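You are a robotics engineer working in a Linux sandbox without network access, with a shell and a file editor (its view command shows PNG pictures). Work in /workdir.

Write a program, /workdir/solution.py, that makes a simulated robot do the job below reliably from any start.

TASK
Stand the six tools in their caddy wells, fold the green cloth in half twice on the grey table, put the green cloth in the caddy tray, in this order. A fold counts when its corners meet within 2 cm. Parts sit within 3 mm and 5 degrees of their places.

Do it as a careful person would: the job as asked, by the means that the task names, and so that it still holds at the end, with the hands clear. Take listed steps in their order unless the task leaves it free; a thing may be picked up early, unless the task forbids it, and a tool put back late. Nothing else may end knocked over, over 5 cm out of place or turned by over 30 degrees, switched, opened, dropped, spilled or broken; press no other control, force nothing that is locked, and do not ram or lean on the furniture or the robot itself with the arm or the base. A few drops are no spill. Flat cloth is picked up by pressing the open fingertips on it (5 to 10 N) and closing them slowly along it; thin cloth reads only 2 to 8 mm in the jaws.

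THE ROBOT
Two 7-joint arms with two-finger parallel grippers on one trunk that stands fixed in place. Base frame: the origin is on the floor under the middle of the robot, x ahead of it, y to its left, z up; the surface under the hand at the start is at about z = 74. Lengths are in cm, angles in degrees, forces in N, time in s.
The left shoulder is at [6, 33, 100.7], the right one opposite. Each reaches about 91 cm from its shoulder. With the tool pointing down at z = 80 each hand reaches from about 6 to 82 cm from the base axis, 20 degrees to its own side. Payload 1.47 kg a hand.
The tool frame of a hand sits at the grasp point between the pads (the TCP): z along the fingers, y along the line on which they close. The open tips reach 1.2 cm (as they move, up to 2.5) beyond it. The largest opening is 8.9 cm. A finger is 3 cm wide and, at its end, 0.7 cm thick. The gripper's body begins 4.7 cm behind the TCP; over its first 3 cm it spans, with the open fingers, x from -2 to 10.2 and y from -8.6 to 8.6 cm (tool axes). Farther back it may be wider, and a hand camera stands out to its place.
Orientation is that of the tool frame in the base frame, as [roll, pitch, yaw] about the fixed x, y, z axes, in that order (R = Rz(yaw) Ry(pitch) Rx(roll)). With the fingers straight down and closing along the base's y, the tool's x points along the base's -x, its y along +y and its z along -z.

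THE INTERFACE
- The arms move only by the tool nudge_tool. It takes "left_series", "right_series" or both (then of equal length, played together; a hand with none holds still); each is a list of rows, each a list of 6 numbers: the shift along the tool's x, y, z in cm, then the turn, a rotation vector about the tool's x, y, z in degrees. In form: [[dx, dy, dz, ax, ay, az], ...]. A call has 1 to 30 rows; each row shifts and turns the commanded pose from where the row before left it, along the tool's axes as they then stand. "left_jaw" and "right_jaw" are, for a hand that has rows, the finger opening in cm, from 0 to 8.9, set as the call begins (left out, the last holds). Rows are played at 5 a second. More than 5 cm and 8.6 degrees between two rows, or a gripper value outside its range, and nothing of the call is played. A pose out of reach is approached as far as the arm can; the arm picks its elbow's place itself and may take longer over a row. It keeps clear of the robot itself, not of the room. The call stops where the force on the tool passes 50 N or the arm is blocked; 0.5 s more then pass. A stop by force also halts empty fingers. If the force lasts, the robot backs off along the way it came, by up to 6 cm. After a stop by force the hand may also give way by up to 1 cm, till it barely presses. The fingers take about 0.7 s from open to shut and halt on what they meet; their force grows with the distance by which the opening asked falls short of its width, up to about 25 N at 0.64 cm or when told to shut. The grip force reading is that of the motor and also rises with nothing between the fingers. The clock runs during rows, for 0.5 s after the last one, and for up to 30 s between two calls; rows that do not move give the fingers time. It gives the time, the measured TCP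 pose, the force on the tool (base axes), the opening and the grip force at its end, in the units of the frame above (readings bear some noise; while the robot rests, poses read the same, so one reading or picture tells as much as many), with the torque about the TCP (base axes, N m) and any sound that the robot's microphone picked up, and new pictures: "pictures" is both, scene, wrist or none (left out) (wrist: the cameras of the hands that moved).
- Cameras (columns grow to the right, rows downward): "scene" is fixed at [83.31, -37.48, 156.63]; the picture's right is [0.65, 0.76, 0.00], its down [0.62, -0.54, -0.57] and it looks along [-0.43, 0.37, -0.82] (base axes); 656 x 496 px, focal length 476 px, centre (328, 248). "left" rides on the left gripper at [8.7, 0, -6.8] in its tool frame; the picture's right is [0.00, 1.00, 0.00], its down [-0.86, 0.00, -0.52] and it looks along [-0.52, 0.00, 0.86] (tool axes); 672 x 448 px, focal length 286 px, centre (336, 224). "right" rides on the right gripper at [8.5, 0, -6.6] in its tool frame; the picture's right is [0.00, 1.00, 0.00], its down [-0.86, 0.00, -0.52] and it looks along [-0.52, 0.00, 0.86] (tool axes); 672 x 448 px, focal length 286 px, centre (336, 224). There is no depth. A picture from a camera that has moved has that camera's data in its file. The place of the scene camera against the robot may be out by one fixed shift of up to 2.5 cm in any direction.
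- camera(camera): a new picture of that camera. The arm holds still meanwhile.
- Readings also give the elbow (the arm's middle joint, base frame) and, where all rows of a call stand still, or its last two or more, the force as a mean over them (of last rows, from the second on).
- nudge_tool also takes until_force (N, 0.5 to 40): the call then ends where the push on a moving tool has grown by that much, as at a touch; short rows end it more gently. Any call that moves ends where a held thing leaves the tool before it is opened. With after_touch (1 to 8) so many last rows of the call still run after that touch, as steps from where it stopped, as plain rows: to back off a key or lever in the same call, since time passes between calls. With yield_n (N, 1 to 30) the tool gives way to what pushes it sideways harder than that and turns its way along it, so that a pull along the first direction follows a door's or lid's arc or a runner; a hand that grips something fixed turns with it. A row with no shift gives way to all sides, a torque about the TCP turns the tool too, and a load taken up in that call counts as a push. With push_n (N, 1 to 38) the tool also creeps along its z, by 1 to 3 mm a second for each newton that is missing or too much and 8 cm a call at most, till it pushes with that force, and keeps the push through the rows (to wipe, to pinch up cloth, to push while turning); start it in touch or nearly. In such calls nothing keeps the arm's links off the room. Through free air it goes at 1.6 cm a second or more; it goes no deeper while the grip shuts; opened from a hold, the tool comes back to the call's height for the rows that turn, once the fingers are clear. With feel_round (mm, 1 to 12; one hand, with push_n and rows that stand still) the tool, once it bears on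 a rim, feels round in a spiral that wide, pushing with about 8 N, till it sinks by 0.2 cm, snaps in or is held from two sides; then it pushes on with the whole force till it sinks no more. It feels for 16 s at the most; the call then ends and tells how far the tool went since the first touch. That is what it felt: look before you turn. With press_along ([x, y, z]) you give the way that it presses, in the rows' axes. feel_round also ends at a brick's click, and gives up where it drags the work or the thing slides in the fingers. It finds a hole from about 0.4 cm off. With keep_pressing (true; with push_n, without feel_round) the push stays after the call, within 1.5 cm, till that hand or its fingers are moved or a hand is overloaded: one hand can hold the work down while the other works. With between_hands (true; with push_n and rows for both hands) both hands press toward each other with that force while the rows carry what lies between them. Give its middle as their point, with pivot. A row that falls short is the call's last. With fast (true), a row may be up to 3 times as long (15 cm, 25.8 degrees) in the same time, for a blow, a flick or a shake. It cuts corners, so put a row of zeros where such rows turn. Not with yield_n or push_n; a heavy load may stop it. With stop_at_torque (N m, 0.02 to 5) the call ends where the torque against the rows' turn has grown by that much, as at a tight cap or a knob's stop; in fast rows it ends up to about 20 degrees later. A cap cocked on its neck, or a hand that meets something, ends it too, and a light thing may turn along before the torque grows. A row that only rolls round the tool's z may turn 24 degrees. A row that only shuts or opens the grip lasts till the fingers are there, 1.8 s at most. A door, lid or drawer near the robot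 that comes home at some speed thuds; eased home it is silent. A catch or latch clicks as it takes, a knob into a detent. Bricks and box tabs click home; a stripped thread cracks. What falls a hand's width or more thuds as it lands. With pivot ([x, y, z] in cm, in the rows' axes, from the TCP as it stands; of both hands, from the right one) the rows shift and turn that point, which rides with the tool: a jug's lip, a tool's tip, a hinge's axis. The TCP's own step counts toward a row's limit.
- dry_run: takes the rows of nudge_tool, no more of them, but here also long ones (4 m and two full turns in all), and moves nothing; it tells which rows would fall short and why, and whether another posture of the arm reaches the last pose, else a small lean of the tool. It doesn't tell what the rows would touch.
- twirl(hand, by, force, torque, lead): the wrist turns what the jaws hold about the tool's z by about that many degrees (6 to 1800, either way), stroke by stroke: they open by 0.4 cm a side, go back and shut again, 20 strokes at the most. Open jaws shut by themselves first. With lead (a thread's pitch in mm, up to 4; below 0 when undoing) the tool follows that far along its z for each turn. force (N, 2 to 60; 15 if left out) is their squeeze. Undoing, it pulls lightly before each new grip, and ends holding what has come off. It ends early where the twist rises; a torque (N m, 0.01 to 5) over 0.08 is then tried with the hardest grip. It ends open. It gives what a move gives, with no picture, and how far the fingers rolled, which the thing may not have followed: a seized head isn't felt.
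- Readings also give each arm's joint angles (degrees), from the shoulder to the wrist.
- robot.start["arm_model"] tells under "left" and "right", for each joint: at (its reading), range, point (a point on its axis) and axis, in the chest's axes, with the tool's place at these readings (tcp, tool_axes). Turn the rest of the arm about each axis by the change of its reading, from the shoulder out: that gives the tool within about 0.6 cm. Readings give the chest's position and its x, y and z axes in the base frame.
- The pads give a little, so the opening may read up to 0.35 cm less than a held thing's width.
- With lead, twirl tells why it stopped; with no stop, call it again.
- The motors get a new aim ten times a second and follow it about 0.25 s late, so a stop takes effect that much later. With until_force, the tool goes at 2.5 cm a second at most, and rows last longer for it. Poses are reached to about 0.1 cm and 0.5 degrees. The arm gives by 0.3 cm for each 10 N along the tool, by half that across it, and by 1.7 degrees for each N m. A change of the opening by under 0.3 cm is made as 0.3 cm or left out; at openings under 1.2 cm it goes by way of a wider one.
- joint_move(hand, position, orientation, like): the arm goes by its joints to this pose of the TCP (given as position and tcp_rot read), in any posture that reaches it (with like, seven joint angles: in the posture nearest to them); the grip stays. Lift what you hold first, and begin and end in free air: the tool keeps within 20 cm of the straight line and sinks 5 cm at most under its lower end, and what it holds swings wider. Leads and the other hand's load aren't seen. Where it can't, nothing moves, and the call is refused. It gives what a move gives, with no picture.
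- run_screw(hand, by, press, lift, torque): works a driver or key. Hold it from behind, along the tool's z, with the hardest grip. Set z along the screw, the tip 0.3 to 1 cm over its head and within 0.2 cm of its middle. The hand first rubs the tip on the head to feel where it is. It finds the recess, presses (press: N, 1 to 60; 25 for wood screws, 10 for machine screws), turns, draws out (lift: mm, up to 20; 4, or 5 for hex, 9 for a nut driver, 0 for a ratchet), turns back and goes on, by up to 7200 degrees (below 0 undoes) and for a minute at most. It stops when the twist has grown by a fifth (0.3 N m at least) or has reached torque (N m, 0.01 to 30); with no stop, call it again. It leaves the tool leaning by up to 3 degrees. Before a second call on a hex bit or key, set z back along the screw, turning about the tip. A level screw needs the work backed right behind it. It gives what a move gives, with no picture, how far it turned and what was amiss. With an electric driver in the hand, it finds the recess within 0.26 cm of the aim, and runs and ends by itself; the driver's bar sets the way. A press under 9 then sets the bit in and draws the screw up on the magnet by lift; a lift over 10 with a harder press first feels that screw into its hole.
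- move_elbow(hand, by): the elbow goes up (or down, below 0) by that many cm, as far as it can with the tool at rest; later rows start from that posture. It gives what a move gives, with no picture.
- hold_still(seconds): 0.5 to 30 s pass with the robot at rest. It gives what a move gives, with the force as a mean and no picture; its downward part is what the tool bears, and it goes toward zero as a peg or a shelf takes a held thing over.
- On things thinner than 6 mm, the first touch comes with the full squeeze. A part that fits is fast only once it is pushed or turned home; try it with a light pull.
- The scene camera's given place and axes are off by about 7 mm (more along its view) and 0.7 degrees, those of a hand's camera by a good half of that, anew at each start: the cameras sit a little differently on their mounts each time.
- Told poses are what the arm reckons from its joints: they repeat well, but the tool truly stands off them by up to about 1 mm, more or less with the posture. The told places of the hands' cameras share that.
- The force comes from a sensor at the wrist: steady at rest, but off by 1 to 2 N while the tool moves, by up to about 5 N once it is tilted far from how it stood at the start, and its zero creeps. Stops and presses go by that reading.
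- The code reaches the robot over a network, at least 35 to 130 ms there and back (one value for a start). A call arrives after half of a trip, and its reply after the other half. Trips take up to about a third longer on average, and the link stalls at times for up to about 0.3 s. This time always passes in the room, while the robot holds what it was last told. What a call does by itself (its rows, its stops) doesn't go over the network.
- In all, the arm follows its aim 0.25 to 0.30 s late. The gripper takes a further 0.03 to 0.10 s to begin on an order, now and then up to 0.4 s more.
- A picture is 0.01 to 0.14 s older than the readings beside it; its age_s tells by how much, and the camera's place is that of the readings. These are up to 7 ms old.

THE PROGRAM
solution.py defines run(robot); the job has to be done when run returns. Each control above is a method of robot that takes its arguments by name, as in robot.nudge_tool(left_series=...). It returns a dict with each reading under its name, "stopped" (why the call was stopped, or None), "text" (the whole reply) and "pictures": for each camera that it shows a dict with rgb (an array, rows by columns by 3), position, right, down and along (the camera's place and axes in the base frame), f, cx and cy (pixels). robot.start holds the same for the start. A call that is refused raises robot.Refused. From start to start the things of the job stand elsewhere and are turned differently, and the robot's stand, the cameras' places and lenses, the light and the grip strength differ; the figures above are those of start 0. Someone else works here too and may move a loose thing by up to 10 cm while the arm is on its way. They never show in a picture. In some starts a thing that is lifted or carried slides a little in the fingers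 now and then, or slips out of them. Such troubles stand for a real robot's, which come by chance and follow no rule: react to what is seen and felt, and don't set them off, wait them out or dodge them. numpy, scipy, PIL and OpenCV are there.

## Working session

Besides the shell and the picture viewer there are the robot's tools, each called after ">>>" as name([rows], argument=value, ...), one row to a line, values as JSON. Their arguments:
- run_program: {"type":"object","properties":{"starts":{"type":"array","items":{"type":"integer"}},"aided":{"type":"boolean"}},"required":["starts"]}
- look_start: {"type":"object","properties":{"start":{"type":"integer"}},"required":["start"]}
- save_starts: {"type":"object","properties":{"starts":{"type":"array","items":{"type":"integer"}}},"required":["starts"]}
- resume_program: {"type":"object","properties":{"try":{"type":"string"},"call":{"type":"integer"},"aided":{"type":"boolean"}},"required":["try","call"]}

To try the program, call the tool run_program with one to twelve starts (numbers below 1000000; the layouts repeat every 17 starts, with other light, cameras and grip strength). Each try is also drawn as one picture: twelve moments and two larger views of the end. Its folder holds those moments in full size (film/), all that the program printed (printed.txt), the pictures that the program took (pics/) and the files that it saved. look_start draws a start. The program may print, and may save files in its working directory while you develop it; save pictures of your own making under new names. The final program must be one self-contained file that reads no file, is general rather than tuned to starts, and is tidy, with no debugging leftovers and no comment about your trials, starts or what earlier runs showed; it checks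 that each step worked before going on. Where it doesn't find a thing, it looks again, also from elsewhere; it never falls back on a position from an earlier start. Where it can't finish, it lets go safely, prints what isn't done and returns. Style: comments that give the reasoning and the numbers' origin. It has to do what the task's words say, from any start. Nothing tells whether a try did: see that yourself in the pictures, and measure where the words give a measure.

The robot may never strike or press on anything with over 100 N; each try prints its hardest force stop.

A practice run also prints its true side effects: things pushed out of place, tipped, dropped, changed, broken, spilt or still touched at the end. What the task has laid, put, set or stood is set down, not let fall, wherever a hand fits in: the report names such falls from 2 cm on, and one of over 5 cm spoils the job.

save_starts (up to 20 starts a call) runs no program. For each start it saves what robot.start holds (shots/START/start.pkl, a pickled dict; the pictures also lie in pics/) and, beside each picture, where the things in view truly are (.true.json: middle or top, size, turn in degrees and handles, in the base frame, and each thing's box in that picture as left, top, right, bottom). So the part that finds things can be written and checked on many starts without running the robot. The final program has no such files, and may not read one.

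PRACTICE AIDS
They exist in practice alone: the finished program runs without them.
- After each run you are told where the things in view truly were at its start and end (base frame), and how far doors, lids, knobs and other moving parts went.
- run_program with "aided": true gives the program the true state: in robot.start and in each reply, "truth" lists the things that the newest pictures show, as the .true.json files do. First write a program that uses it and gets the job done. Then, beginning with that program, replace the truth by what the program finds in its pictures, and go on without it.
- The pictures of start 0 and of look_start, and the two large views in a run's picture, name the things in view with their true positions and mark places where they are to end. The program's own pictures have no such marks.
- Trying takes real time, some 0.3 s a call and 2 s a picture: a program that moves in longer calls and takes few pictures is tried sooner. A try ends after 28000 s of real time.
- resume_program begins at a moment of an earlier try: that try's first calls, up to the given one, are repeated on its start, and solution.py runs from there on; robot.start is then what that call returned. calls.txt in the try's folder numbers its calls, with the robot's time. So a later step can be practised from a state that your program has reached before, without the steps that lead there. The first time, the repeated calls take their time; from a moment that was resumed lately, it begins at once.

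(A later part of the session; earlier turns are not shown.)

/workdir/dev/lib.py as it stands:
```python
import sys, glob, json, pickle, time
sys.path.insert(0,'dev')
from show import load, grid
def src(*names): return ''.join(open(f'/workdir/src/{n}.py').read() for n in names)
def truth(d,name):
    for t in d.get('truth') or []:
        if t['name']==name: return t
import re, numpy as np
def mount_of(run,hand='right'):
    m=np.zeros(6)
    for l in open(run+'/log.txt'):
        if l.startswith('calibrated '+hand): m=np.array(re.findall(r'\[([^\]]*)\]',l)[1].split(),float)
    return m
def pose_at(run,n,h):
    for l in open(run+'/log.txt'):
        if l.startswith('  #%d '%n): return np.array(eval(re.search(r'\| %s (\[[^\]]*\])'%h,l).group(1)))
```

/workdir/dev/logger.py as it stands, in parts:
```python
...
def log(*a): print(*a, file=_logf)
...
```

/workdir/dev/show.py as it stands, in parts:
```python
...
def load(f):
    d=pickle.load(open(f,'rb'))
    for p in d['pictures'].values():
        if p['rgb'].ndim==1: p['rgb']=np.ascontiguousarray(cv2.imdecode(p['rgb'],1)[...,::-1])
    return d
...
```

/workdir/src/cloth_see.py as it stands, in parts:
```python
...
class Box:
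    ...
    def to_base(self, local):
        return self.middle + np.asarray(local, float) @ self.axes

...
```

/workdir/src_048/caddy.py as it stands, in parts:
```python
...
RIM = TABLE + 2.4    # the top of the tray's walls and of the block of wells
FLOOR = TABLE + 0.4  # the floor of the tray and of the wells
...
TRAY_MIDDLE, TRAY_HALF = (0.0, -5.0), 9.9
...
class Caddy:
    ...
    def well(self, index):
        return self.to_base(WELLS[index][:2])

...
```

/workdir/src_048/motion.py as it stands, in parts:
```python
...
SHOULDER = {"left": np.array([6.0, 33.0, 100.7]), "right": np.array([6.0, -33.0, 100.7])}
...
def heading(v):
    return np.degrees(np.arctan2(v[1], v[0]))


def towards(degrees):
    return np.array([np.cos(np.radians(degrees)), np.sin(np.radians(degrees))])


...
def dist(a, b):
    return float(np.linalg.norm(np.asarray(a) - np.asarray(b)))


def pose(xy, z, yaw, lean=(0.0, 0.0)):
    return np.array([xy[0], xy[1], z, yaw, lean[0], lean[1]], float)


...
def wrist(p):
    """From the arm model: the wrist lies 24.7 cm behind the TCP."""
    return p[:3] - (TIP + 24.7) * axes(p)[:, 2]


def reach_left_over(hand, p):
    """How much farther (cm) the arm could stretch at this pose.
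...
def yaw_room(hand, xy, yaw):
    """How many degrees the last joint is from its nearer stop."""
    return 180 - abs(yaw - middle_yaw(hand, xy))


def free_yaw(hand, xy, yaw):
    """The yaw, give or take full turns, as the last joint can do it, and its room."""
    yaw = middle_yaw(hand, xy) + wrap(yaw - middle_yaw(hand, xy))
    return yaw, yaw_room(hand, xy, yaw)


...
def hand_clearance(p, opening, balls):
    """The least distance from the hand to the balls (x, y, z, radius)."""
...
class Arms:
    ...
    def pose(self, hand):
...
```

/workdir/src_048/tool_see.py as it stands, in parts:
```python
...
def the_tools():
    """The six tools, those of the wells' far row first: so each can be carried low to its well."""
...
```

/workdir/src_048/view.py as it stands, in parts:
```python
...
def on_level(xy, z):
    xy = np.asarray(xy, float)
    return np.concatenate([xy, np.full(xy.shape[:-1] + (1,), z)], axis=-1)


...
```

View /workdir/viz/a.png

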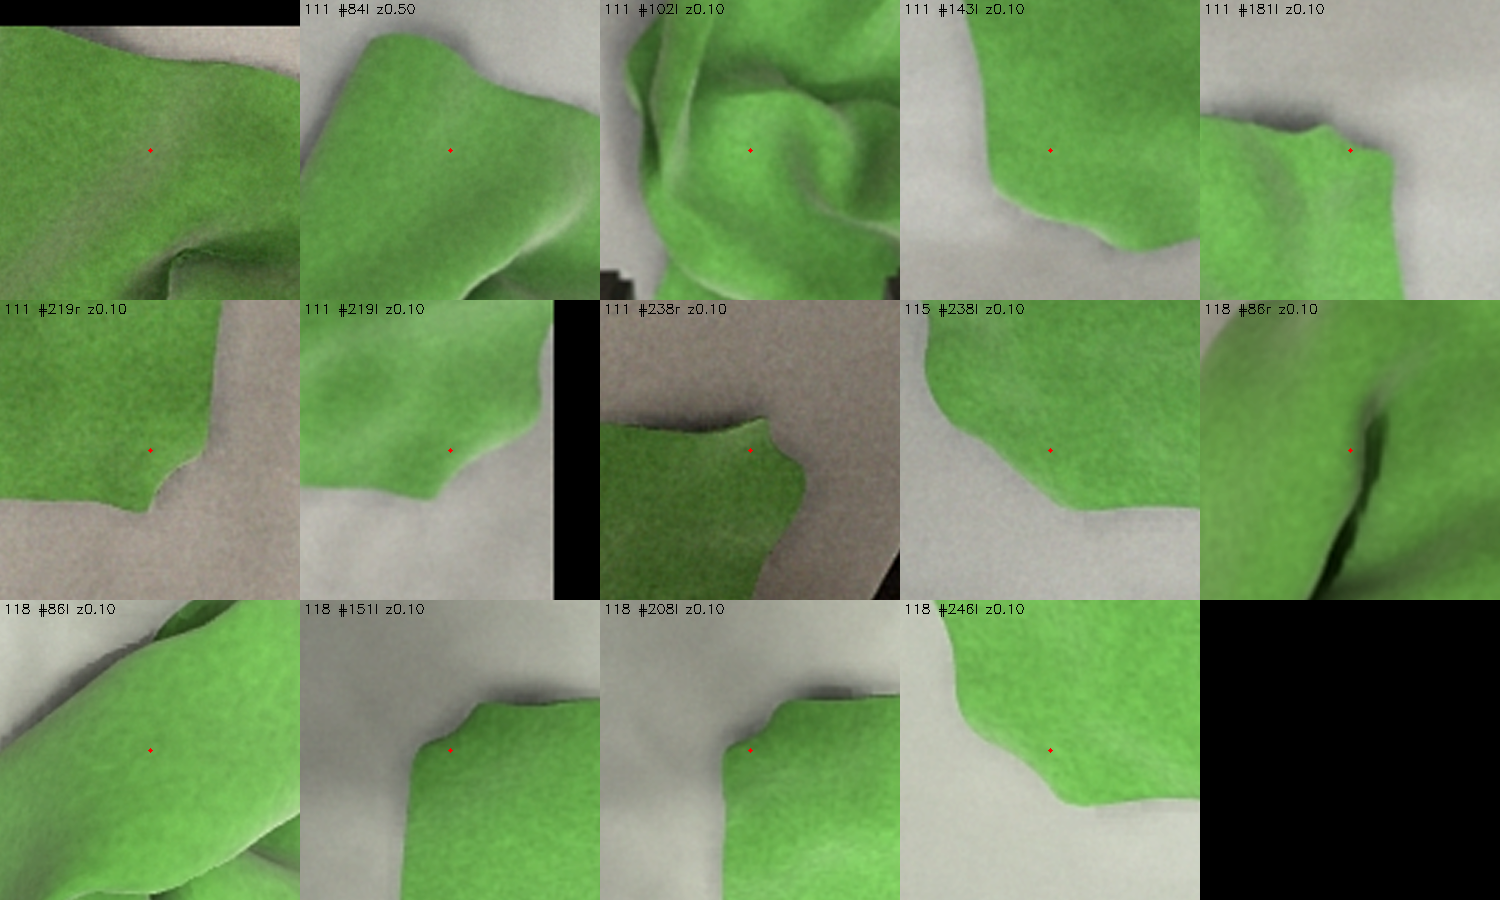

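```bash
cd /workdir && for d in runs/04[3-9]_*; do s=$(grep '  ears' $d/log.txt | sed -E 's/.*B([0-9.]+)\/[0-9.]+ C.*D([0-9.]+)\/.*/\1,\2/' | tr '\n' ' '); [ -n "$s" ] && echo "${d#runs/} L$(( ${d##*start} % 17 )): $s"; done | sort -k2,2V | cut -c1-150; cat dev/m_cloth.py; sed -n 1,40p dev/m_sl.py | cut -c1-200
```

```text
046_start0 L0: 0.2,1.5 0.3,2.0 
049_start102 L0: 0.3,0.6 0.2,2.0 0.2,1.3 
049_start103 L1: 0.5,0.5 
049_start104 L2: 0.8,0.2 0.6,0.3 
049_start105 L3: 0.4,0.3 0.6,0.7 0.3,0.5 0.1,0.4 
049_start106 L4: 0.3,10.0 0.6,2.2 0.5,0.4 
049_start107 L5: 0.7,0.8 
049_start109 L7: 0.2,0.1 
049_start111 L9: 0.6,3.4 0.3,2.3 0.3,2.3 0.3,2.1 1.7,2.2 0.8,1.9 
049_start114 L12: 0.2,0.6 
049_start115 L13: 0.5,2.8 0.5,1.9 0.4,2.0 0.3,2.5 0.3,2.3 
049_start116 L14: 0.8,0.7 
049_start118 L16: 0.4,3.2 0.4,2.4 0.4,2.2 0.3,2.3 0.4,2.2 0.4,2.3 0.3,2.3 

SPREADS = 6
def run(robot):
    place = Workplace(Logged(robot))
    place.find_caddy()
    for t in place.tools:
        q = place.arms.robot.truth(t.name)
        if q: t.foot = on_level(q['centre'][:2], FLOOR)
    place.calibrate("right")
    for t in place.tools:
        if t.foot is None: t.foot = on_level(place.caddy.to_base(TRAY_MIDDLE), FLOOR)
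    c = ClothWork(place)
    c.put_in_tray = lambda *a: (_ for _ in ()).throw(GiveUp('folded'))
    try:
        c.run()
    except (Setback, GiveUp) as e:
        print('END', e)
BIAS = 0.15; FOLD1 = (4.5, 8); SWAY = 2
def guarded(c, f, *a):
    try: return f(c, *a)
    except (ValueError, TypeError, IndexError, c.arms.robot.Refused) as e: log("SETBACK code", repr(e))
    except Setback as s:
        log('SETBACK', s); c.hands.release(); raise GiveUp('stop')
def close(c, hs, opening, push, step=0.75):
    c.arms.stay(hs, 2, push_n=push)
    for g in (*np.arange(opening - step, 1.4, -step), 0): c.arms.stay(hs, 1, jaw=g, push_n=push)
def turned(p, about, by, to):
    R = np.array([towards(by), across(towards(by))]).T
    return pose(to + R @ (p[:2] - about), p[2], p[3] + by, R @ p[4:])
def layers(c, label, u=None):
    """true corners in the order of the stack, from the top, in (u: away from fold 2, v: away from fold 1)"""
    C = DEV_corners(c)[c.stack]; ref = C[1:3].mean(0); u, v = c.u, c.v
    log('**', label, *['%s(%.1f %.1f %.1f)' % ('ABCD'[k], (p - ref)[:2] @ u, (p - ref)[:2] @ v, p[2] - 74.1) for k, p in zip(c.stack, C)],
        'max', DEV_meet(c).split()[-1][:-1], 'g %.2f %.2f' % (c.arms.gap('left'), c.arms.gap('right')), c.arms.robot.n)
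def pairs(c, label):
    C = DEV_corners(c); v = -c.fold_way
    log('**', label, *['%s(%.1f %.1f %.1f)' % ('ABCD'[t], (C[t] - C[b])[:2] @ across(v), (C[t] - C[b])[:2] @ v, C[t, 2] - 74.1) for t, b in c.pairs], c.arms.robot.n)
def slide(c, points, shifts, push, opening=2.0):
    hands, arms, place = c.hands, c.arms, c.place
    poses = {h: hands.pinch_pose(h, p, heading(shifts[h]) + 90, opening, points.get(OTHER[h]), shift=shifts[h])[1] for h, p in points.items()}
    between, ways = np.mean([p[:2] for p in poses.values()], axis=0), {}
    for hand, p in poses.items():
        out = pose(p[:2] + 7 * unit(p[:2] - between), CLEAR, p[3], p[4:]); way = place.way_to(hand, out)
        ways[hand] = [in_reach(hand, q, 1) for q in (way[0], way[-1], at_height(p, CLEAR), at_height(p, TABLE + 6))]
    place.go(**ways, jaw=opening)
    hands.sink(poses, opening); arms.stay(poses, 1, push_n=push)
    hands.slide(shifts, push); hands.rise(poses)
def fix1(c, box, setback, push):
    C = DEV_corners(c)[:, :2]; v = -box.way; points, shifts = {}, {}
    d = [C[b] - setback * v - C[t] for t, b in c.pairs]
    if max(map(np.linalg.norm, d)) < 0.55: return False
    ends = [C[t] for t, b in c.pairs]; line = ends[1] - ends[0]; turn = (d[1] - d[0]) @ across(unit(line)) / np.linalg.norm(line)
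    for h, e, dd in zip(HANDS, ends, d):
        points[h] = e + 4 * SIDE[h] * unit(line) - (3.5 if dd @ v > -0.3 else 10.5) * v
        shifts[h] = (d[0] + d[1]) / 2 + turn * across(points[h] - np.mean(ends, axis=0))
    log('** slide', push, *[np.round([s @ across(v), s @ v], 1) for s in shifts.values()])
    slide(c, points, shifts, push); return True
```

```bash
cd /workdir && grep -nE '^\*\*|SETBACK|STRETCH|==|cloth \[' runs/033_start8/log.txt | cut -c1-170 | sed -n 1,200p | grep -A28 'D pin6' | tail -32; grep -m3 -n "" runs/033_start8/calls.txt; ls runs/049_start118 | head -80 | tr '\n' ' '; python3 - <<'E'
import pickle,glob
d=pickle.load(open(sorted(glob.glob('/workdir/shots/*/start.pkl'))[0],'rb'))
for j in d['arm_model']['right'] if isinstance(d['arm_model']['right'],list) else d['arm_model']['right'].items(): print(j)
E
```

```text
124:      cloth [[17.5, -16.9, 74.1], [18.4, -47.1, 74.1], [49.3, -47.6, 74.2], [47.2, -18.3, 74.1]] 0.97 75.4
125:** D pin6 depth 0.9 z 0.1 width 3.1 #76
132:      cloth [[17.5, -16.9, 74.1], [18.4, -47.1, 74.1], [49.3, -47.6, 74.2], [47.2, -18.4, 74.1]] 0.96 75.4
133:** D pin6 depth 1.0 z 0.1 width 3.1 #82
135:      cloth [[17.5, -16.9, 74.1], [18.4, -47.1, 74.1], [49.3, -47.6, 74.2], [47.2, -18.4, 74.1]] 0.96 75.4
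137:      cloth [[17.5, -16.9, 74.1], [18.4, -47.1, 74.1], [49.3, -47.6, 74.2], [47.2, -18.4, 74.1]] 0.96 75.4
139:      cloth [[17.5, -16.9, 74.1], [18.4, -47.1, 74.1], [49.3, -47.6, 74.2], [47.2, -18.4, 74.1]] 0.96 75.4
141:== spread 984 85
142:** flip side
143:** no hold
145:      cloth [[17.5, -16.9, 74.1], [18.4, -47.1, 74.1], [49.3, -47.6, 74.2], [47.2, -18.4, 74.1]] 0.96 75.4
147:      cloth [[17.5, -16.9, 74.1], [18.4, -47.1, 74.1], [49.3, -47.6, 74.2], [47.2, -18.4, 74.1]] 0.96 75.4
149:      cloth [[17.5, -16.9, 74.1], [18.4, -47.1, 74.1], [49.3, -47.6, 74.2], [47.2, -18.4, 74.1]] 0.96 75.4
151:== spread 984 88
153:      cloth [[17.5, -16.9, 74.1], [18.4, -47.1, 74.1], [49.3, -47.6, 74.2], [47.2, -18.4, 74.1]] 0.96 75.4
154:** B flipped depth -0.3 z 0.1 width 1.2 #89
156:      cloth [[17.5, -16.9, 74.1], [18.4, -47.1, 74.1], [49.3, -47.6, 74.2], [47.2, -18.4, 74.1]] 0.96 75.4
157:** D flipped depth 1.0 z 0.1 width 3.1 #90
165:      cloth [[19.0, -15.6, 74.1], [19.8, -45.7, 74.1], [50.7, -46.3, 74.2], [49.3, -16.0, 74.1]] 0.98 75.3
166:** D comb0.10 depth 0.9 z 0.1 width 3.2 #96
174:      cloth [[21.0, -13.5, 74.1], [22.1, -43.6, 74.1], [53.0, -43.9, 74.2], [51.5, -13.5, 74.1]] 0.98 75.3
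175:** D comb0.10 depth 0.7 z 0.1 width 3.2 #102
177:      cloth [[21.0, -13.5, 74.1], [22.1, -43.6, 74.1], [53.0, -43.9, 74.2], [51.5, -13.5, 74.1]] 0.98 75.3
179:== spread 993 103
184:      cloth [[21.0, -13.5, 74.1], [22.1, -43.6, 74.1], [53.0, -43.9, 74.2], [51.5, -13.5, 74.1]] 0.98 75.3
198:STRETCH 19.657045541350342 0.28 0.28 1 side
209:      cloth [[28.8, -11.4, 74.1], [29.9, -41.2, 74.3], [60.8, -39.3, 74.1], [59.2, -11.5, 74.1]] 0.97 75.5
211:== spread 980 122
216:      cloth [[28.8, -11.4, 74.1], [29.9, -41.2, 74.3], [60.8, -39.3, 74.1], [59.2, -11.5, 74.1]] 0.97 75.5
236:      cloth [[60.1, -12.4, 77.0], [61.6, -42.1, 76.5], [60.4, -43.4, 78.3], [61.2, -13.5, 79.4]] 0.07 92.9
237:** hang 0.28 MEET [2.5, 2.9, 28.7, 29.7, 29.9, 31.0] [[-0.9, 30.5, -14.5], [0.6, 0.8, -15.0], [-0.6, -0.5, -13.2], [0.2, 29.4, -12.1]] 137
244:      cloth [[49.3, -11.9, 74.1], [48.6, -41.3, 76.4], [48.2, -43.5, 75.2], [47.4, -13.3, 74.3]] 0.52 76.4
1:1 4.6 s nudge_tool
2:2 10.6 s nudge_tool
3:3 14.6 s nudge_tool
calls.txt film film.png log.txt pics printed.txt r002.pkl r004.pkl r005.pkl r006.pkl r007.pkl r009.pkl r010.pkl r011.pkl r012.pkl r013.pkl r014.pkl r015.pkl r016.pkl r017.pkl r018.pkl r019.pkl r024.pkl r025.pkl r026.pkl r027.pkl r028.pkl r029.pkl r030.pkl r035.pkl r036.pkl r037.pkl r038.pkl r039.pkl r040.pkl r041.pkl r046.pkl r047.pkl r049.pkl r050.pkl r051.pkl r052.pkl r053.pkl r059.pkl r060.pkl r061.pkl r062.pkl r063.pkl r064.pkl r065.pkl r071.pkl r072.pkl r073.pkl r074.pkl r075.pkl r076.pkl r077.pkl r082.pkl r083.pkl r085.pkl r086.pkl r105.pkl r106.pkl r112.pkl r113.pkl r131.pkl r132.pkl r150.pkl r151.pkl r169.pkl r170.pkl r188.pkl r189.pkl r207.pkl r208.pkl r226.pkl r227.pkl r245.pkl r246.pkl r265.pkl ('at', [88.35, -38.72, -61.4, 128.2, -34.51, 75.73, -137.11])
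('range', [[-175.0, 175.0], [-116.0, 118.0], [-175.0, 175.0], [-3.0, 181.0], [-175.0, 175.0], [-95.0, 178.0], [-175.0, 175.0]])
('point', [[6.0, -33.0, 0.0], [6.0, -33.0, 0.0], [5.47, -51.32, 22.86], [10.14, -49.49, 24.43], [38.58, -29.02, 22.15], [38.58, -29.02, 22.15], [44.13, -23.85, 12.45]])
('axis', [[0.0, 0.0, 1.0], [-0.9996, 0.0287, 0.0], [-0.018, -0.6253, 0.7802], [-0.4588, 0.6985, 0.5492], [0.7093, 0.6602, -0.2471], [-0.6813, 0.732, 0.0003], [-0.0006, -0.0002, -1.0]])
('slides', [False, False, False, False, False, False, False])
('tcp', [44.13, -23.85, -2.53])
('tool_axes', [[-1.0, -0.0009, 0.0006], [-0.0009, 1.0, -0.0002], [-0.0006, -0.0002, -1.0]])
```

```bash
cd /workdir && for s in 102 103 104 105 107 109 114 116; do n=$(grep '== fold2' runs/049_start$s/log.txt | head -1 | awk '{print $NF}'); echo -n "049_start$s:$n "; done > /tmp/l; cat /tmp/l; S=380 python3 dev/crop.py 4 $(cat /tmp/l); for s in 102 103 104 105 107 109 114 116; do grep -E '^\*\* sides 2|^\*\* sides 1' runs/049_start$s/log.txt | cut -c4-150; done
```

```text
049_start102:205 049_start103:182 049_start104:197 049_start105:232 049_start107:177 049_start109:188 049_start114:172 049_start116:183 8
sides 1 [32.67 15.45 31.48 16.05] [0.36 0.79 0.28 0.5 ] [-0.8 -0.7  0.4] [-1.3 -0.9  0.7]
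sides 1 [31.41 15.51 30.79 16.06] [0.36 0.39 0.3  0.54] [-0.8  0.1  1.8] [-1.3 -1.   0.7]
sides 2 [15.78 16.61 16.13 15.84] [0.38 0.94 0.46 0.36] [-1.2  0.2  1.4] [-1.   1.3  0.3] [-1.6  1.   0.3] max 1.9
sides 2 [15.55 16.41 15.99 15.98] [0.49 0.94 0.39 0.47] [-0.1 -1.1  1.4] [-0.3 -0.4  0.1] [ 1.1 -1.2  0.1] max 1.8
sides 2 [15.6  15.63 16.49 16.57] [0.44 0.05 0.69 0.17] [ 0.1 -0.5  1. ] [-0.8  0.4  0.7] [-0.4  0.9  0.5] max 1.5
sides 1 [32.61 16.22 31.33 15.78] [0.69 0.33 0.27 0.22] [-0.4  0.8  0.5] [-0.2  0.8  0.8]
sides 1 [31.8  16.04 30.95 15.77] [0.68 0.34 0.03 0.23] [-0.3  1.   0. ] [-0.4  0.9  0.7]
sides 2 [16.02 16.82 15.91 14.82] [0.16 0.57 0.28 0.08] [ 1.1 -0.4  0.5] [2.  0.2 0.2] [ 1.1 -0.   0. ] max 2.0
sides 2 [15.92 16.56 16.   13.91] [0.08 0.8  0.26 0.05] [-0.1 -0.2  1.3] [0.7 0.4 0.7] [-1.1  0.   0.1] max 2.0
sides 2 [16.78 14.91 16.51 16.36] [0.51 0.39 0.12 0.11] [0.7 0.  0.9] [-1.4  1.6  0.5] [-1.6  1.   0.5] max 2.7
sides 1 [32.28 16.07 30.51 15.77] [0.51 0.43 0.34 0.08] [ 0.1 -0.3  0.9] [-0.1  0.3  0.1]
sides 1 [31.96 16.11 29.93 15.72] [0.5  0.6  0.2  0.09] [ 0.2 -0.2  0.9] [-0.1  0.3  0.1]
sides 1 [31.79 16.09 29.9  15.71] [0.53 0.54 0.19 0.09] [ 0.2 -0.2  1. ] [-0.1  0.3  0.1]
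sides 2 [15.68 16.02 16.   15.22] [0.2  0.47 0.29 0.25] [-0.5 -0.5  1.1] [0.3 0.2 0.1] [-0.6 -0.5  0. ] max 1.4
sides 2 [15.73 16.35 16.12 15.42] [0.51 0.49 0.35 0.2 ] [-0.4 -0.   1.3] [-0.6 -0.3  0.2] [0.1 0.2 0.1] max 1.3
sides 2 [15.97 16.2  16.15 15.58] [0.54 0.52 0.34 0.19] [-0.2  0.2  1.6] [-0.6 -0.1  0.4] [0.1 0.1 0.2] max 1.6
sides 2 [15.59 17.53 16.73 15.9 ] [0.06 0.39 2.24 0.06] [-0.9  0.4  0.2] [-1.4  0.3  0.2] [0.4 0.1 0.1] max 1.8
sides 1 [32.22 15.85 31.49 15.9 ] [0.34 0.09 0.05 0.13] [-1.3 -0.   0.5] [-0.3 -0.7  0.3]
sides 1 [32.07 15.79 30.54 15.94] [0.38 0.3  0.12 0.14] [-1.3  0.   0.8] [-0.3 -0.3  0.3]
sides 2 [16.52 16.21 16.05 16.25] [0.48 0.29 0.37 0.21] [-0.2 -0.4  0.7] [-0.6  0.7  0.4] [-0.4  0.3  0.2] max 1.2
sides 2 [16.34 16.22 16.01 16.18] [0.37 0.61 0.39 0.27] [-0.3 -0.3  1.3] [-0.4  0.4  0.5] [-0.5  0.9  0.5] max 1.4
sides 2 [16.1  17.26 14.22 16.26] [0.32 0.13 0.76 0.76] [ 1.2 -1.   1.4] [ 0.5 -0.3  0.8] [-0.3  0.   0.6] max 2.1
sides 1 [32.47 16.18 31.23 16.01] [0.29 0.59 0.45 0.23] [-0.1 -0.8  0.2] [-0.4 -0.7  0.3]
sides 1 [31.26 16.12 29.96 15.9 ] [0.28 0.78 0.03 0.28] [-0.  -0.1  1. ] [-0.3 -0.7  0.3]
sides 2 [15.81 16.17 16.25 16.16] [1.02 0.19 0.21 0.18] [-1.1  0.3  0.9] [-0.6  0.2  0.4] [-0.7  0.3  0.2] max 1.4
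sides 2 [15.91 15.78 16.32 16.15] [1.   0.12 0.22 0.2 ] [-1.   0.5  0.9] [-0.7  0.3  0.6] [-0.7  0.3  0.2] max 1.4
sides 2 [16.71 15.82 16.22 16.29] [0.99 0.2  0.06 0.27] [-0.1 -0.1  0.2] [ 0.5 -0.9  0.2] [ 0.5 -0.8  0. ] max 1.0
sides 1 [32.49 15.6  31.42 15.81] [0.43 0.4  0.14 0.13] [-0.2 -0.8  0.1] [-0.2 -0.1  0.1]
sides 1 [31.66 15.74 30.79 15.75] [0.44 0.68 0.04 0.17] [-0.  -0.5  0.6] [-0.2 -0.1  0.1]
sides 2 [16.51 16.26 15.86 16.13] [0.96 0.36 0.21 0.26] [-0.3  0.4  1.1] [0.1 0.5 1. ] [-0.1  0.   0.1] max 1.2
sides 2 [16.41 15.92 15.77 16.11] [0.97 0.2  0.11 0.15] [-0.3  0.6  1.4] [0.1 0.6 1.2] [-0.1  0.1  0.2] max 1.5
sides 2 [15.76 17.64 17.34 15.99] [0.09 0.16 1.67 0.34] [ 2.2 -1.4  1.1] [ 1.7 -0.9  0.6] [ 0.5 -0.4  0.2] max 2.8
sides 1 [32.41 16.28 30.74 15.9 ] [0.35 0.92 0.15 0.11] [-1.1 -0.9  0.5] [-0.3 -0.6  0.3]
sides 1 [31.42 16.23 30.01 15.9 ] [0.32 0.44 0.3  0.11] [-1.  -0.4  1.3] [-0.3 -0.6  0.3]
sides 2 [16.17 15.94 16.   15.67] [0.43 0.68 0.49 0.12] [-0.7 -0.2  0.9] [-0.7  0.1  0.3] [-0.3  0.5  0.2] max 1.2
sides 2 [16.19 15.88 16.02 15.84] [0.56 0.64 0.41 0.06] [-0.8 -0.2  1.2] [-0.8  0.1  0.4] [-0.4  0.4  0.3] max 1.4
sides 2 [15.97 16.33 15.97 16.28] [0.39 0.36 0.73 0.29] [ 0.9 -1.4  0.9] [ 0.6 -0.2  0.6] [-0.3 -0.6  0.6] max 1.9
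sides 1 [32.14 16.29 31.63 16.05] [0.39 0.54 0.26 0.23] [-0.2 -0.7  0.4] [-0.5 -0.3  0.4]
sides 1 [30.93 16.11 29.09 16.03] [0.33 0.34 0.77 0.16] [-0.2 -0.1  1.3] [-0.5 -0.4  0.4]
sides 1 [30.82 15.97 28.63 16.03] [0.32 0.27 0.23 0.2 ] [-0.3  0.5  1.8] [-0.5 -0.4  0.4]
sides 2 [15.92 15.81 15.91 16.66] [0.82 0.13 0.28 0.09] [-2.   0.2  1.5] [-0.4  0.5  0.2] [-2.   0.4  0. ] max 2.5
sides 2 [16.01 15.69 16.01 16.72] [0.94 0.06 0.13 0.09] [-1.8  0.3  2.1] [-0.4  0.6  0.4] [-1.8  0.5  0.1] max 2.8
sides 2 [16.07 16.08 16.27 16.24] [0.2  0.55 0.31 0.19] [-0.5 -0.7  1.5] [0.3 0.1 0.2] [-0.7 -0.2  0.2] max 1.7
```

View /workdir/viz/a.png

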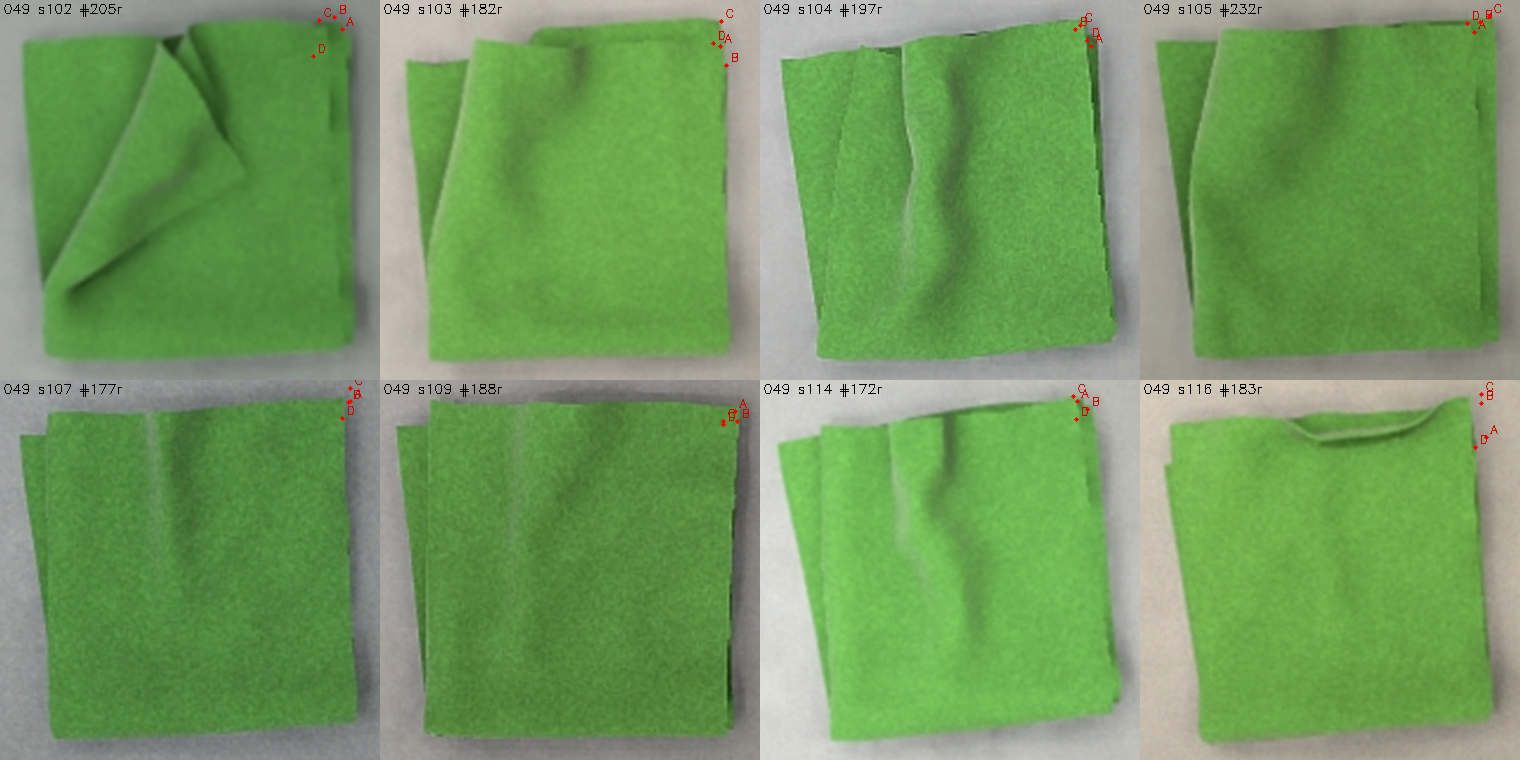

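```bash
cd /workdir && for s in 102 103 104 105 107 109 114 116; do n=$(grep '== fold2' runs/049_start$s/log.txt | tail -1 | awk '{print $NF}'); echo -n "049_start$s:$n "; done > /tmp/l; S=380 python3 dev/crop.py 4 $(cat /tmp/l); for s in 102 103 104 105 107 109 114 116; do grep -E 'tray plan|^\*\* (laid|over|lifted)' runs/049_start$s/log.txt | tail -4 | sed -E 's/MEET \[[^]]*\]//; s/ +/ /g' | cut -c1-200;  grep '== fold2' runs/049_start$s/log.txt | tail -1 | sed -E 's/MEET \[[^]]*\]//'; done; grep -h "^calibrated left" runs/0*/log.txt | awk '{print $0}' | sed -E 's/calibrated left \[ *([^]]*)\].*/\1/' | awk '{printf "%.0f %.0f %.0f\n",$1,$2,($3+720)%360}' | sort | uniq -c | sort -k2,2n | wc -l
```

```text
8
 tray plan 7.199999999999999 0.9082453218864825 [ 25.19 3.05 96.88 -45.81 0. 0. ] [ 42.1 19.48 76.8 -45.81 0. 0. ] 44.187021054916
** lifted 0.43 [[-0.1, 0.5, 3.0], [-0.0, -0.1, 3.1], [0.2, -0.6, 2.5], [-0.1, 0.5, 1.1]] [27.3, -29.7, -47.4, 113.2, -21.2, 88.2, 72.4] 222
** over 0.43 [[0.5, -0.3, 3.0], [0.1, -0.0, 3.0], [-0.3, 0.1, 2.4], [0.1, -0.0, 1.1]] [66.2, -12.7, -3.9, 125.6, -0.8, 67.2, -71.6] 227
** laid 0.43 [[0.4, -0.3, 2.9], [-0.0, -0.0, 3.0], [-0.4, 0.1, 2.4], [-0.0, 0.1, 1.1]] [60.1, 43.8, -6.1, 83.0, 5.0, 53.4, -81.5] 229
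== fold2 261 [16.31 16.37  0.58]  [-1.45 -3.53] 236
 tray plan 7.199999999999999 0.85865761775651 [ 47.68 -19.3 97.12 -172.88 -0. 0. ] [ 44.73 4.34 76.8 -172.88 -0. 0. ] 97.11581547219588
** lifted 0.38 [[-0.1, 0.1, 2.5], [-0.0, 1.0, 2.1], [-0.0, -0.6, 3.4], [0.2, 0.1, 2.3]] [-7.5, -27.8, -24.1, 119.9, -11.3, 86.7, 60.8] 199
** over 0.38 [[0.1, -0.1, 2.5], [-1.2, -0.2, 2.0], [0.4, -0.0, 3.4], [-0.3, 0.1, 2.3]] [10.4, -7.1, 7.4, 119.8, 1.2, 67.1, 10.3] 203
** laid 0.38 [[0.2, -0.1, 2.5], [-1.1, -0.2, 2.1], [0.5, -0.0, 3.4], [-0.2, 0.1, 2.3]] [28.7, 27.5, 16.4, 112.1, -11.1, 42.1, 44.3] 205
== fold2 273 [16.68 16.99  1.62]  [ 1.95 -3.19] 211
 tray plan 7.199999999999999 0.9074802717881552 [ 53.21 -2.98 97.36 -138.57 -0. 0. ] [ 37.29 15.05 76.8 -138.57 -0. 0. ] 131.42551041133976
** lifted 0.44 [[0.0, 1.0, 2.4], [0.1, 0.4, 2.6], [0.2, 0.8, 2.6], [-0.1, 0.7, 2.4]] [-13.2, -26.8, -20.0, 119.5, -9.4, 86.5, 58.7] 221
** over 0.44 [[-0.7, -0.7, 2.4], [-0.5, -0.4, 2.7], [-0.8, -0.5, 2.6], [-0.2, -0.4, 2.5]] [29.4, 16.2, 3.6, 90.9, -0.8, 72.6, -8.4] 226
** laid 0.44 [[-0.8, -0.7, 2.5], [-0.5, -0.3, 2.7], [-0.8, -0.5, 2.6], [-0.2, -0.3, 2.5]] [50.4, 32.4, 7.4, 102.9, -6.0, 45.0, 19.6] 228
== fold2 267 [16.92 16.36  1.58]  [ 0.75 -3.81] 235
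 tray plan 7.199999999999999 0.9074802717881547 [ 61.94 -6.4 96.97 -130.71 -0. 0. ] [ 44. 9.04 76.8 -130.71 -0. 0. ] 139.28648866744487
** lifted 0.44 [[-0.1, -0.2, 2.6], [-0.0, -0.2, 3.0], [0.2, 0.0, 3.5], [0.2, -0.5, 2.5]] [-26.6, -24.1, -10.5, 119.6, -4.4, 85.0, 52.9] 249
** over 0.44 [[0.4, 0.2, 2.6], [-0.0, -0.1, 3.0], [-0.2, -0.2, 3.5], [0.1, 0.3, 2.5]] [17.4, 30.6, 11.8, 71.4, -6.0, 78.7, -20.5] 254
** laid 0.44 [[0.4, 0.2, 2.7], [-0.0, -0.1, 3.1], [-0.2, -0.2, 3.6], [0.1, 0.3, 2.6]] [33.9, 31.9, 15.5, 104.8, -11.3, 44.7, 6.0] 256
== fold2 260 [17.06 16.03  1.85]  [ 1.21 -3.57] 263
 tray plan 7.199999999999999 0.9074802717881558 [ 23.75 -11.37 97.23 -42.34 0. 0. ] [ 39.87 6.32 76.8 -42.34 0. 0. ] 47.66110066022544
** lifted 0.44 [[-0.0, -0.1, 2.9], [0.1, -0.0, 2.9], [0.2, -0.2, 3.3], [-0.1, 0.1, 2.3]] [-5.7, -28.7, -24.7, 120.4, -12.0, 86.7, 61.8] 194
** over 0.44 [[-0.3, 0.4, 2.9], [0.3, -0.2, 2.9], [0.1, -0.2, 3.3], [-0.1, 0.3, 2.3]] [45.7, -39.9, 3.9, 146.0, 2.7, 73.8, -89.6] 199
** laid 0.44 [[-0.3, 0.4, 2.9], [0.2, -0.2, 3.0], [0.0, -0.2, 3.3], [-0.2, 0.3, 2.3]] [44.2, 23.3, 5.4, 117.2, -3.7, 39.4, -86.0] 201
== fold2 269 [16.46 16.65  0.98]  [-2.34 -3.68] 208
 tray plan 7.199999999999999 0.9074802717881569 [ 60.89 0.86 97.24 -137.01 -0. 0. ] [ 44.56 18.37 76.8 -137.01 -0. 0. ] 132.98956814327977
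** lifted 0.44 [[0.2, 0.0, 3.2], [0.1, 0.1, 2.9], [-0.0, -0.4, 2.8], [-0.1, -0.3, 2.5]] [-0.2, -30.1, -29.4, 119.7, -14.2, 87.5, 63.9] 205
** over 0.44 [[-0.3, -0.1, 3.2], [-0.2, -0.3, 2.9], [0.4, 0.2, 2.7], [0.5, 0.2, 2.5]] [33.5, 37.3, -3.3, 59.9, 2.2, 82.8, -12.3] 210
** laid 0.44 [[-0.2, -0.1, 3.2], [-0.2, -0.3, 2.9], [0.5, 0.2, 2.7], [0.5, 0.2, 2.5]] [52.0, 44.8, 1.5, 81.2, -1.2, 54.4, 10.4] 212
== fold2 275 [16.81 17.08  1.08]  [ 1.73 -3.84] 219
 tray plan 7.199999999999999 0.9074802717881556 [ 32.73 -14.06 97.01 -213.77 0. 0. ] [ 45.9 5.64 76.8 -213.77 0. 0. ] 56.232569703543625
** lifted 0.43 [[-0.0, -0.3, 2.8], [0.1, 0.3, 2.7], [0.2, -0.5, 2.4], [-0.0, 0.3, 2.1]] [33.8, -33.4, -50.7, 113.0, -25.1, 90.1, 76.9] 189
** over 0.43 [[0.3, -0.2, 2.8], [-0.3, 0.3, 2.7], [0.4, -0.1, 2.4], [-0.2, 0.0, 2.1]] [34.3, -28.8, 0.7, 139.4, 0.3, 69.6, 68.9] 193
** laid 0.43 [[0.3, -0.2, 2.8], [-0.3, 0.3, 2.7], [0.4, -0.0, 2.4], [-0.2, 0.1, 2.1]] [38.8, 29.5, 5.9, 107.5, -4.3, 43.4, 80.8] 195
== fold2 262 [16.48 16.13  0.46]  [ 0.31 -4.13] 202
 tray plan 7.199999999999999 0.9074802717881549 [ 27.97 25.61 97.38 -119. 0. -0. ] [ 49.03 13.93 76.8 -119. 0. -0. ] -29.003081282116252
** lifted 0.4 [[-0.1, 0.6, 2.0], [-0.1, -0.5, 3.1], [0.1, -0.8, 3.1], [-0.2, 0.5, 1.4]] [12.8, -23.1, -37.3, 113.3, -14.1, 86.3, 67.4] 200
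** over 0.4 [[-0.3, -0.6, 1.9], [0.2, 0.2, 3.0], [0.1, 0.5, 3.1], [0.0, -0.3, 1.4]] [63.7, 31.4, 9.0, 69.1, -4.7, 79.6, 11.1] 205
** laid 0.4 [[-0.2, -0.6, 1.9], [0.2, 0.2, 3.0], [0.2, 0.5, 3.0], [-0.0, -0.3, 1.4]] [45.3, 43.9, 3.0, 82.8, -2.5, 53.7, -12.1] 207
== fold2 261 [16.27 16.18  0.42]  [-1.02 -4.51] 213
26
```

View /workdir/viz/a.png

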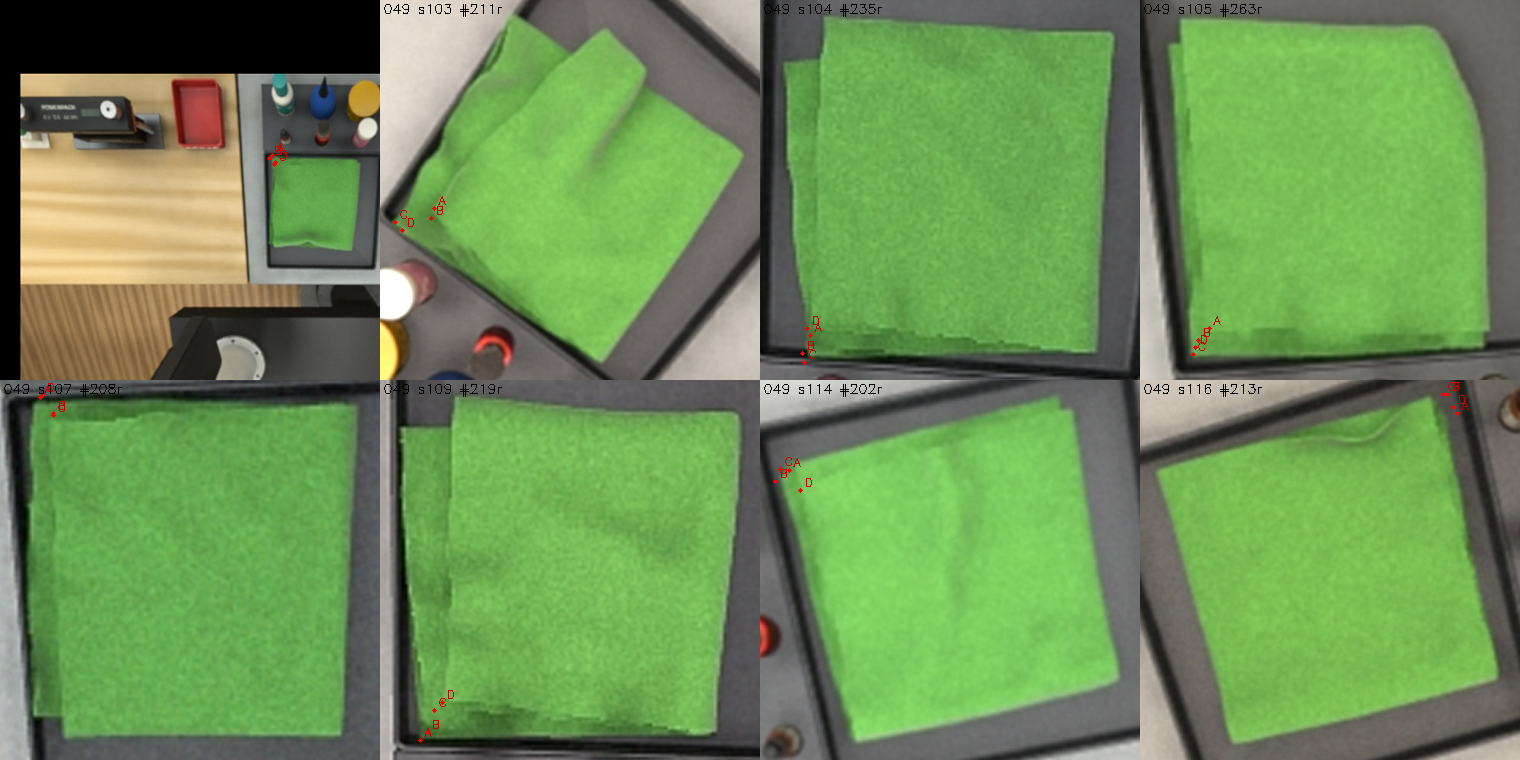

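```bash
cd /workdir && cat > dev/t_tray.py <<'E'
from lib import *
exec(src('motion','view','caddy','tool_see','cloth_see','work'))
np.set_printoptions(precision=1, suppress=True, linewidth=200)
places={}
for run in sorted(glob.glob('runs/0[2-4]*_start*')):
    L=[l for l in open(run+'/log.txt') if l.startswith('calibrated')] if glob.glob(run+'/log.txt') else []
    if L: places[int(run.split('start')[1])%17]=np.array(re.findall(r'\[([^\]]*)\]',L[-1])[0].split(),float)
pickle.dump(places,open('dev/places.pkl','wb'))
for k,pl in sorted(places.items()):
    caddy=Caddy(pl); tools=the_tools()
    for t in tools: t.foot=on_level(caddy.well(t.well),FLOOR)
    corners=caddy.corners(); rim=np.vstack([np.linspace(a,b,40) for a,b in zip(corners,np.roll(corners,1,axis=0))]+[np.linspace(caddy.to_base((-10,5.3)),caddy.to_base((10,5.3)),30)])
    balls=np.vstack([np.c_[on_level(rim,RIM-0.5),np.full(len(rim),0.5)]]+[t.balls() for t in tools])
    tray=caddy.to_base(TRAY_MIDDLE); out=[]
    for side in (45,135,225,315):
        way=towards(caddy.yaw+side); best=None
        for turn in (0,180):
            yaw=free_yaw('right',tray,heading(way)+90+turn)[0]
            for lean in range(60,-30,-5):
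                ok=[z for z in np.arange(1.2,3.6,0.2) if hand_clearance(pose(tray+7.6*way,FLOOR+z,yaw,-lean*way),1.5,balls)>0.4]
                if not ok: continue
                p=pose(tray+7.6*way,FLOOR+ok[0],yaw,-lean*way); g=pose(p[:2]+2.5*way*np.sin(np.radians(max(lean,0))),p[2]+2.5,yaw,p[4:])
                if min(reach_left_over('right',q) for q in (p,g))>1 and dist(wrist(p),SHOULDER['right'])>24:
                    out.append('%d/%d: %d z%.1f r%.0f'%(side,turn,lean,ok[0],yaw_room('right',wrist(p),yaw))); break
    print(k,pl,' | '.join(out))
E
python3 dev/t_tray.py
```

```text
0 [ 42.3  14.8 269.1] 45/0: 55 z3.4 r-17 | 45/180: 20 z3.6 r175 | 135/0: 10 z2.6 r80 | 135/180: 10 z1.2 r100 | 225/0: 50 z2.8 r144 | 225/180: 50 z2.8 r36 | 315/0: 55 z3.4 r116 | 315/180: 55 z3.4 r64
1 [41.9  0.5 52.2] 45/0: 45 z2.2 r130 | 45/180: 20 z3.6 r44 | 135/0: 20 z3.6 r134 | 135/180: 55 z3.4 r28 | 225/0: 55 z3.4 r-6 | 225/180: 55 z3.4 r174 | 315/0: 30 z1.2 r69 | 315/180: 30 z1.2 r111
2 [37.  10.2 86.5] 45/0: 55 z3.4 r145 | 45/180: 20 z3.6 r24 | 135/0: 20 z3.6 r102 | 135/180: 55 z3.4 r72 | 225/0: 55 z3.4 r-21 | 225/180: 55 z3.4 r159 | 315/0: 10 z1.2 r83 | 315/180: 10 z1.2 r97
3 [44.3  4.3 94.2] 45/0: 55 z3.4 r159 | 45/180: 20 z3.6 r-9 | 135/0: 20 z3.6 r78 | 135/180: 55 z3.4 r107 | 225/0: 55 z3.4 r34 | 225/180: 55 z3.4 r146 | 315/0: 10 z1.2 r97 | 315/180: 10 z1.2 r83
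4 [ 42.7  -3.4 188.6] 45/0: 45 z2.2 r69 | 45/180: 20 z3.6 r105 | 135/0: 20 z3.6 r27 | 135/180: 55 z3.4 r142 | 225/0: 25 z1.2 r97 | 225/180: 25 z1.2 r83 | 315/0: 55 z3.4 r156 | 315/180: 55 z3.4 r-24
5 [ 39.8   1.5 272.3] 45/0: 55 z3.4 r-32 | 45/180: 20 z3.6 r162 | 135/0: 20 z3.6 r88 | 135/180: 35 z1.2 r92 | 225/0: 55 z3.4 r144 | 225/180: 55 z3.4 r36 | 315/0: 25 z1.2 r95 | 315/180: 25 z1.2 r85
6 [ 46.    8.8 121.9] 45/0: 55 z3.4 r177 | 45/180: 20 z3.6 r17 | 135/0: 20 z3.6 r48 | 135/180: 55 z3.4 r145 | 225/0: 10 z1.2 r40 | 225/180: 10 z1.2 r140 | 315/0: 0 z1.2 r118 | 315/180: 0 z1.2 r62
7 [44.6 13.4 87.9] 45/0: 40 z1.8 r155 | 45/180: 20 z3.6 r18 | 135/0: 20 z3.6 r95 | 135/180: 55 z3.4 r83 | 225/0: 55 z3.4 r-22 | 225/180: 55 z3.4 r158 | 315/0: 0 z1.2 r87 | 315/180: 0 z1.2 r93
8 [44.8  7.9 91. ] 45/0: 55 z3.4 r156 | 45/180: 20 z3.6 r-13 | 135/0: 20 z3.6 r86 | 135/180: 55 z3.4 r96 | 225/0: 55 z3.4 r29 | 225/180: 55 z3.4 r151 | 315/0: 5 z1.2 r92 | 315/180: 5 z1.2 r88
9 [ 41.9   0.1 151.7] 45/0: 55 z3.4 r145 | 45/180: 20 z3.6 r51 | 135/0: 20 z3.6 r10 | 135/180: 55 z3.4 r174 | 225/0: 20 z1.2 r69 | 225/180: 20 z1.2 r111 | 315/0: 40 z1.8 r134 | 315/180: 40 z1.8 r46
10 [ 42.8   6.2 282.2] 45/0: 55 z3.4 r36 | 45/180: 20 z3.6 r155 | 135/0: 20 z3.6 r95 | 135/180: 25 z1.2 r85 | 225/0: 55 z3.4 r154 | 225/180: 55 z3.4 r-26 | 315/0: 40 z1.8 r76 | 315/180: 40 z1.8 r104
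11 [ 41.5   9.7 104.4] 45/0: 55 z3.4 r163 | 45/180: 20 z3.6 r-4 | 135/0: 20 z3.6 r73 | 135/180: 55 z3.4 r113 | 225/0: 40 z1.8 r33 | 225/180: 40 z1.8 r147 | 315/0: 5 z1.2 r100 | 315/180: 5 z1.2 r80
12 [41.1  4.8 11.1] 45/0: 25 z1.2 r100 | 45/180: 20 z3.6 r80 | 135/0: 20 z3.6 r174 | 135/180: 55 z3.4 r-21 | 225/0: 45 z2.2 r61 | 225/180: 45 z2.2 r119 | 315/0: 55 z3.4 r41 | 315/180: 55 z3.4 r139
13 [ 41.7   4.5 158.1] 45/0: 55 z3.4 r139 | 45/180: 20 z3.6 r55 | 135/0: 20 z3.6 r8 | 135/180: 55 z3.4 r173 | 225/0: 15 z1.2 r70 | 225/180: 15 z1.2 r110 | 315/0: 35 z1.4 r137 | 315/180: 35 z1.4 r43
14 [ 44.1  12.6 195.8] 45/0: 55 z3.4 r77 | 45/180: 20 z3.6 r99 | 135/0: 20 z3.6 r22 | 135/180: 40 z1.8 r152 | 225/0: 0 z1.2 r96 | 225/180: 0 z1.2 r84 | 315/0: 55 z3.4 r160 | 315/180: 55 z3.4 r-20
15 [ 42.   16.6 235.1] 45/0: 55 z3.4 r22 | 45/180: 20 z3.6 r144 | 135/0: 10 z2.6 r49 | 135/180: 10 z1.2 r131 | 225/0: 5 z1.2 r126 | 225/180: 5 z1.2 r54 | 315/0: 55 z3.4 r167 | 315/180: 55 z3.4 r13
16 [ 45.9  12.5 231.2] 45/0: 55 z3.4 r20 | 45/180: 20 z3.6 r146 | 135/0: 10 z2.6 r50 | 135/180: 10 z1.2 r130 | 225/0: 10 z1.2 r126 | 225/180: 10 z1.2 r54 | 315/0: 55 z3.4 r166 | 315/180: 55 z3.4 r14
```

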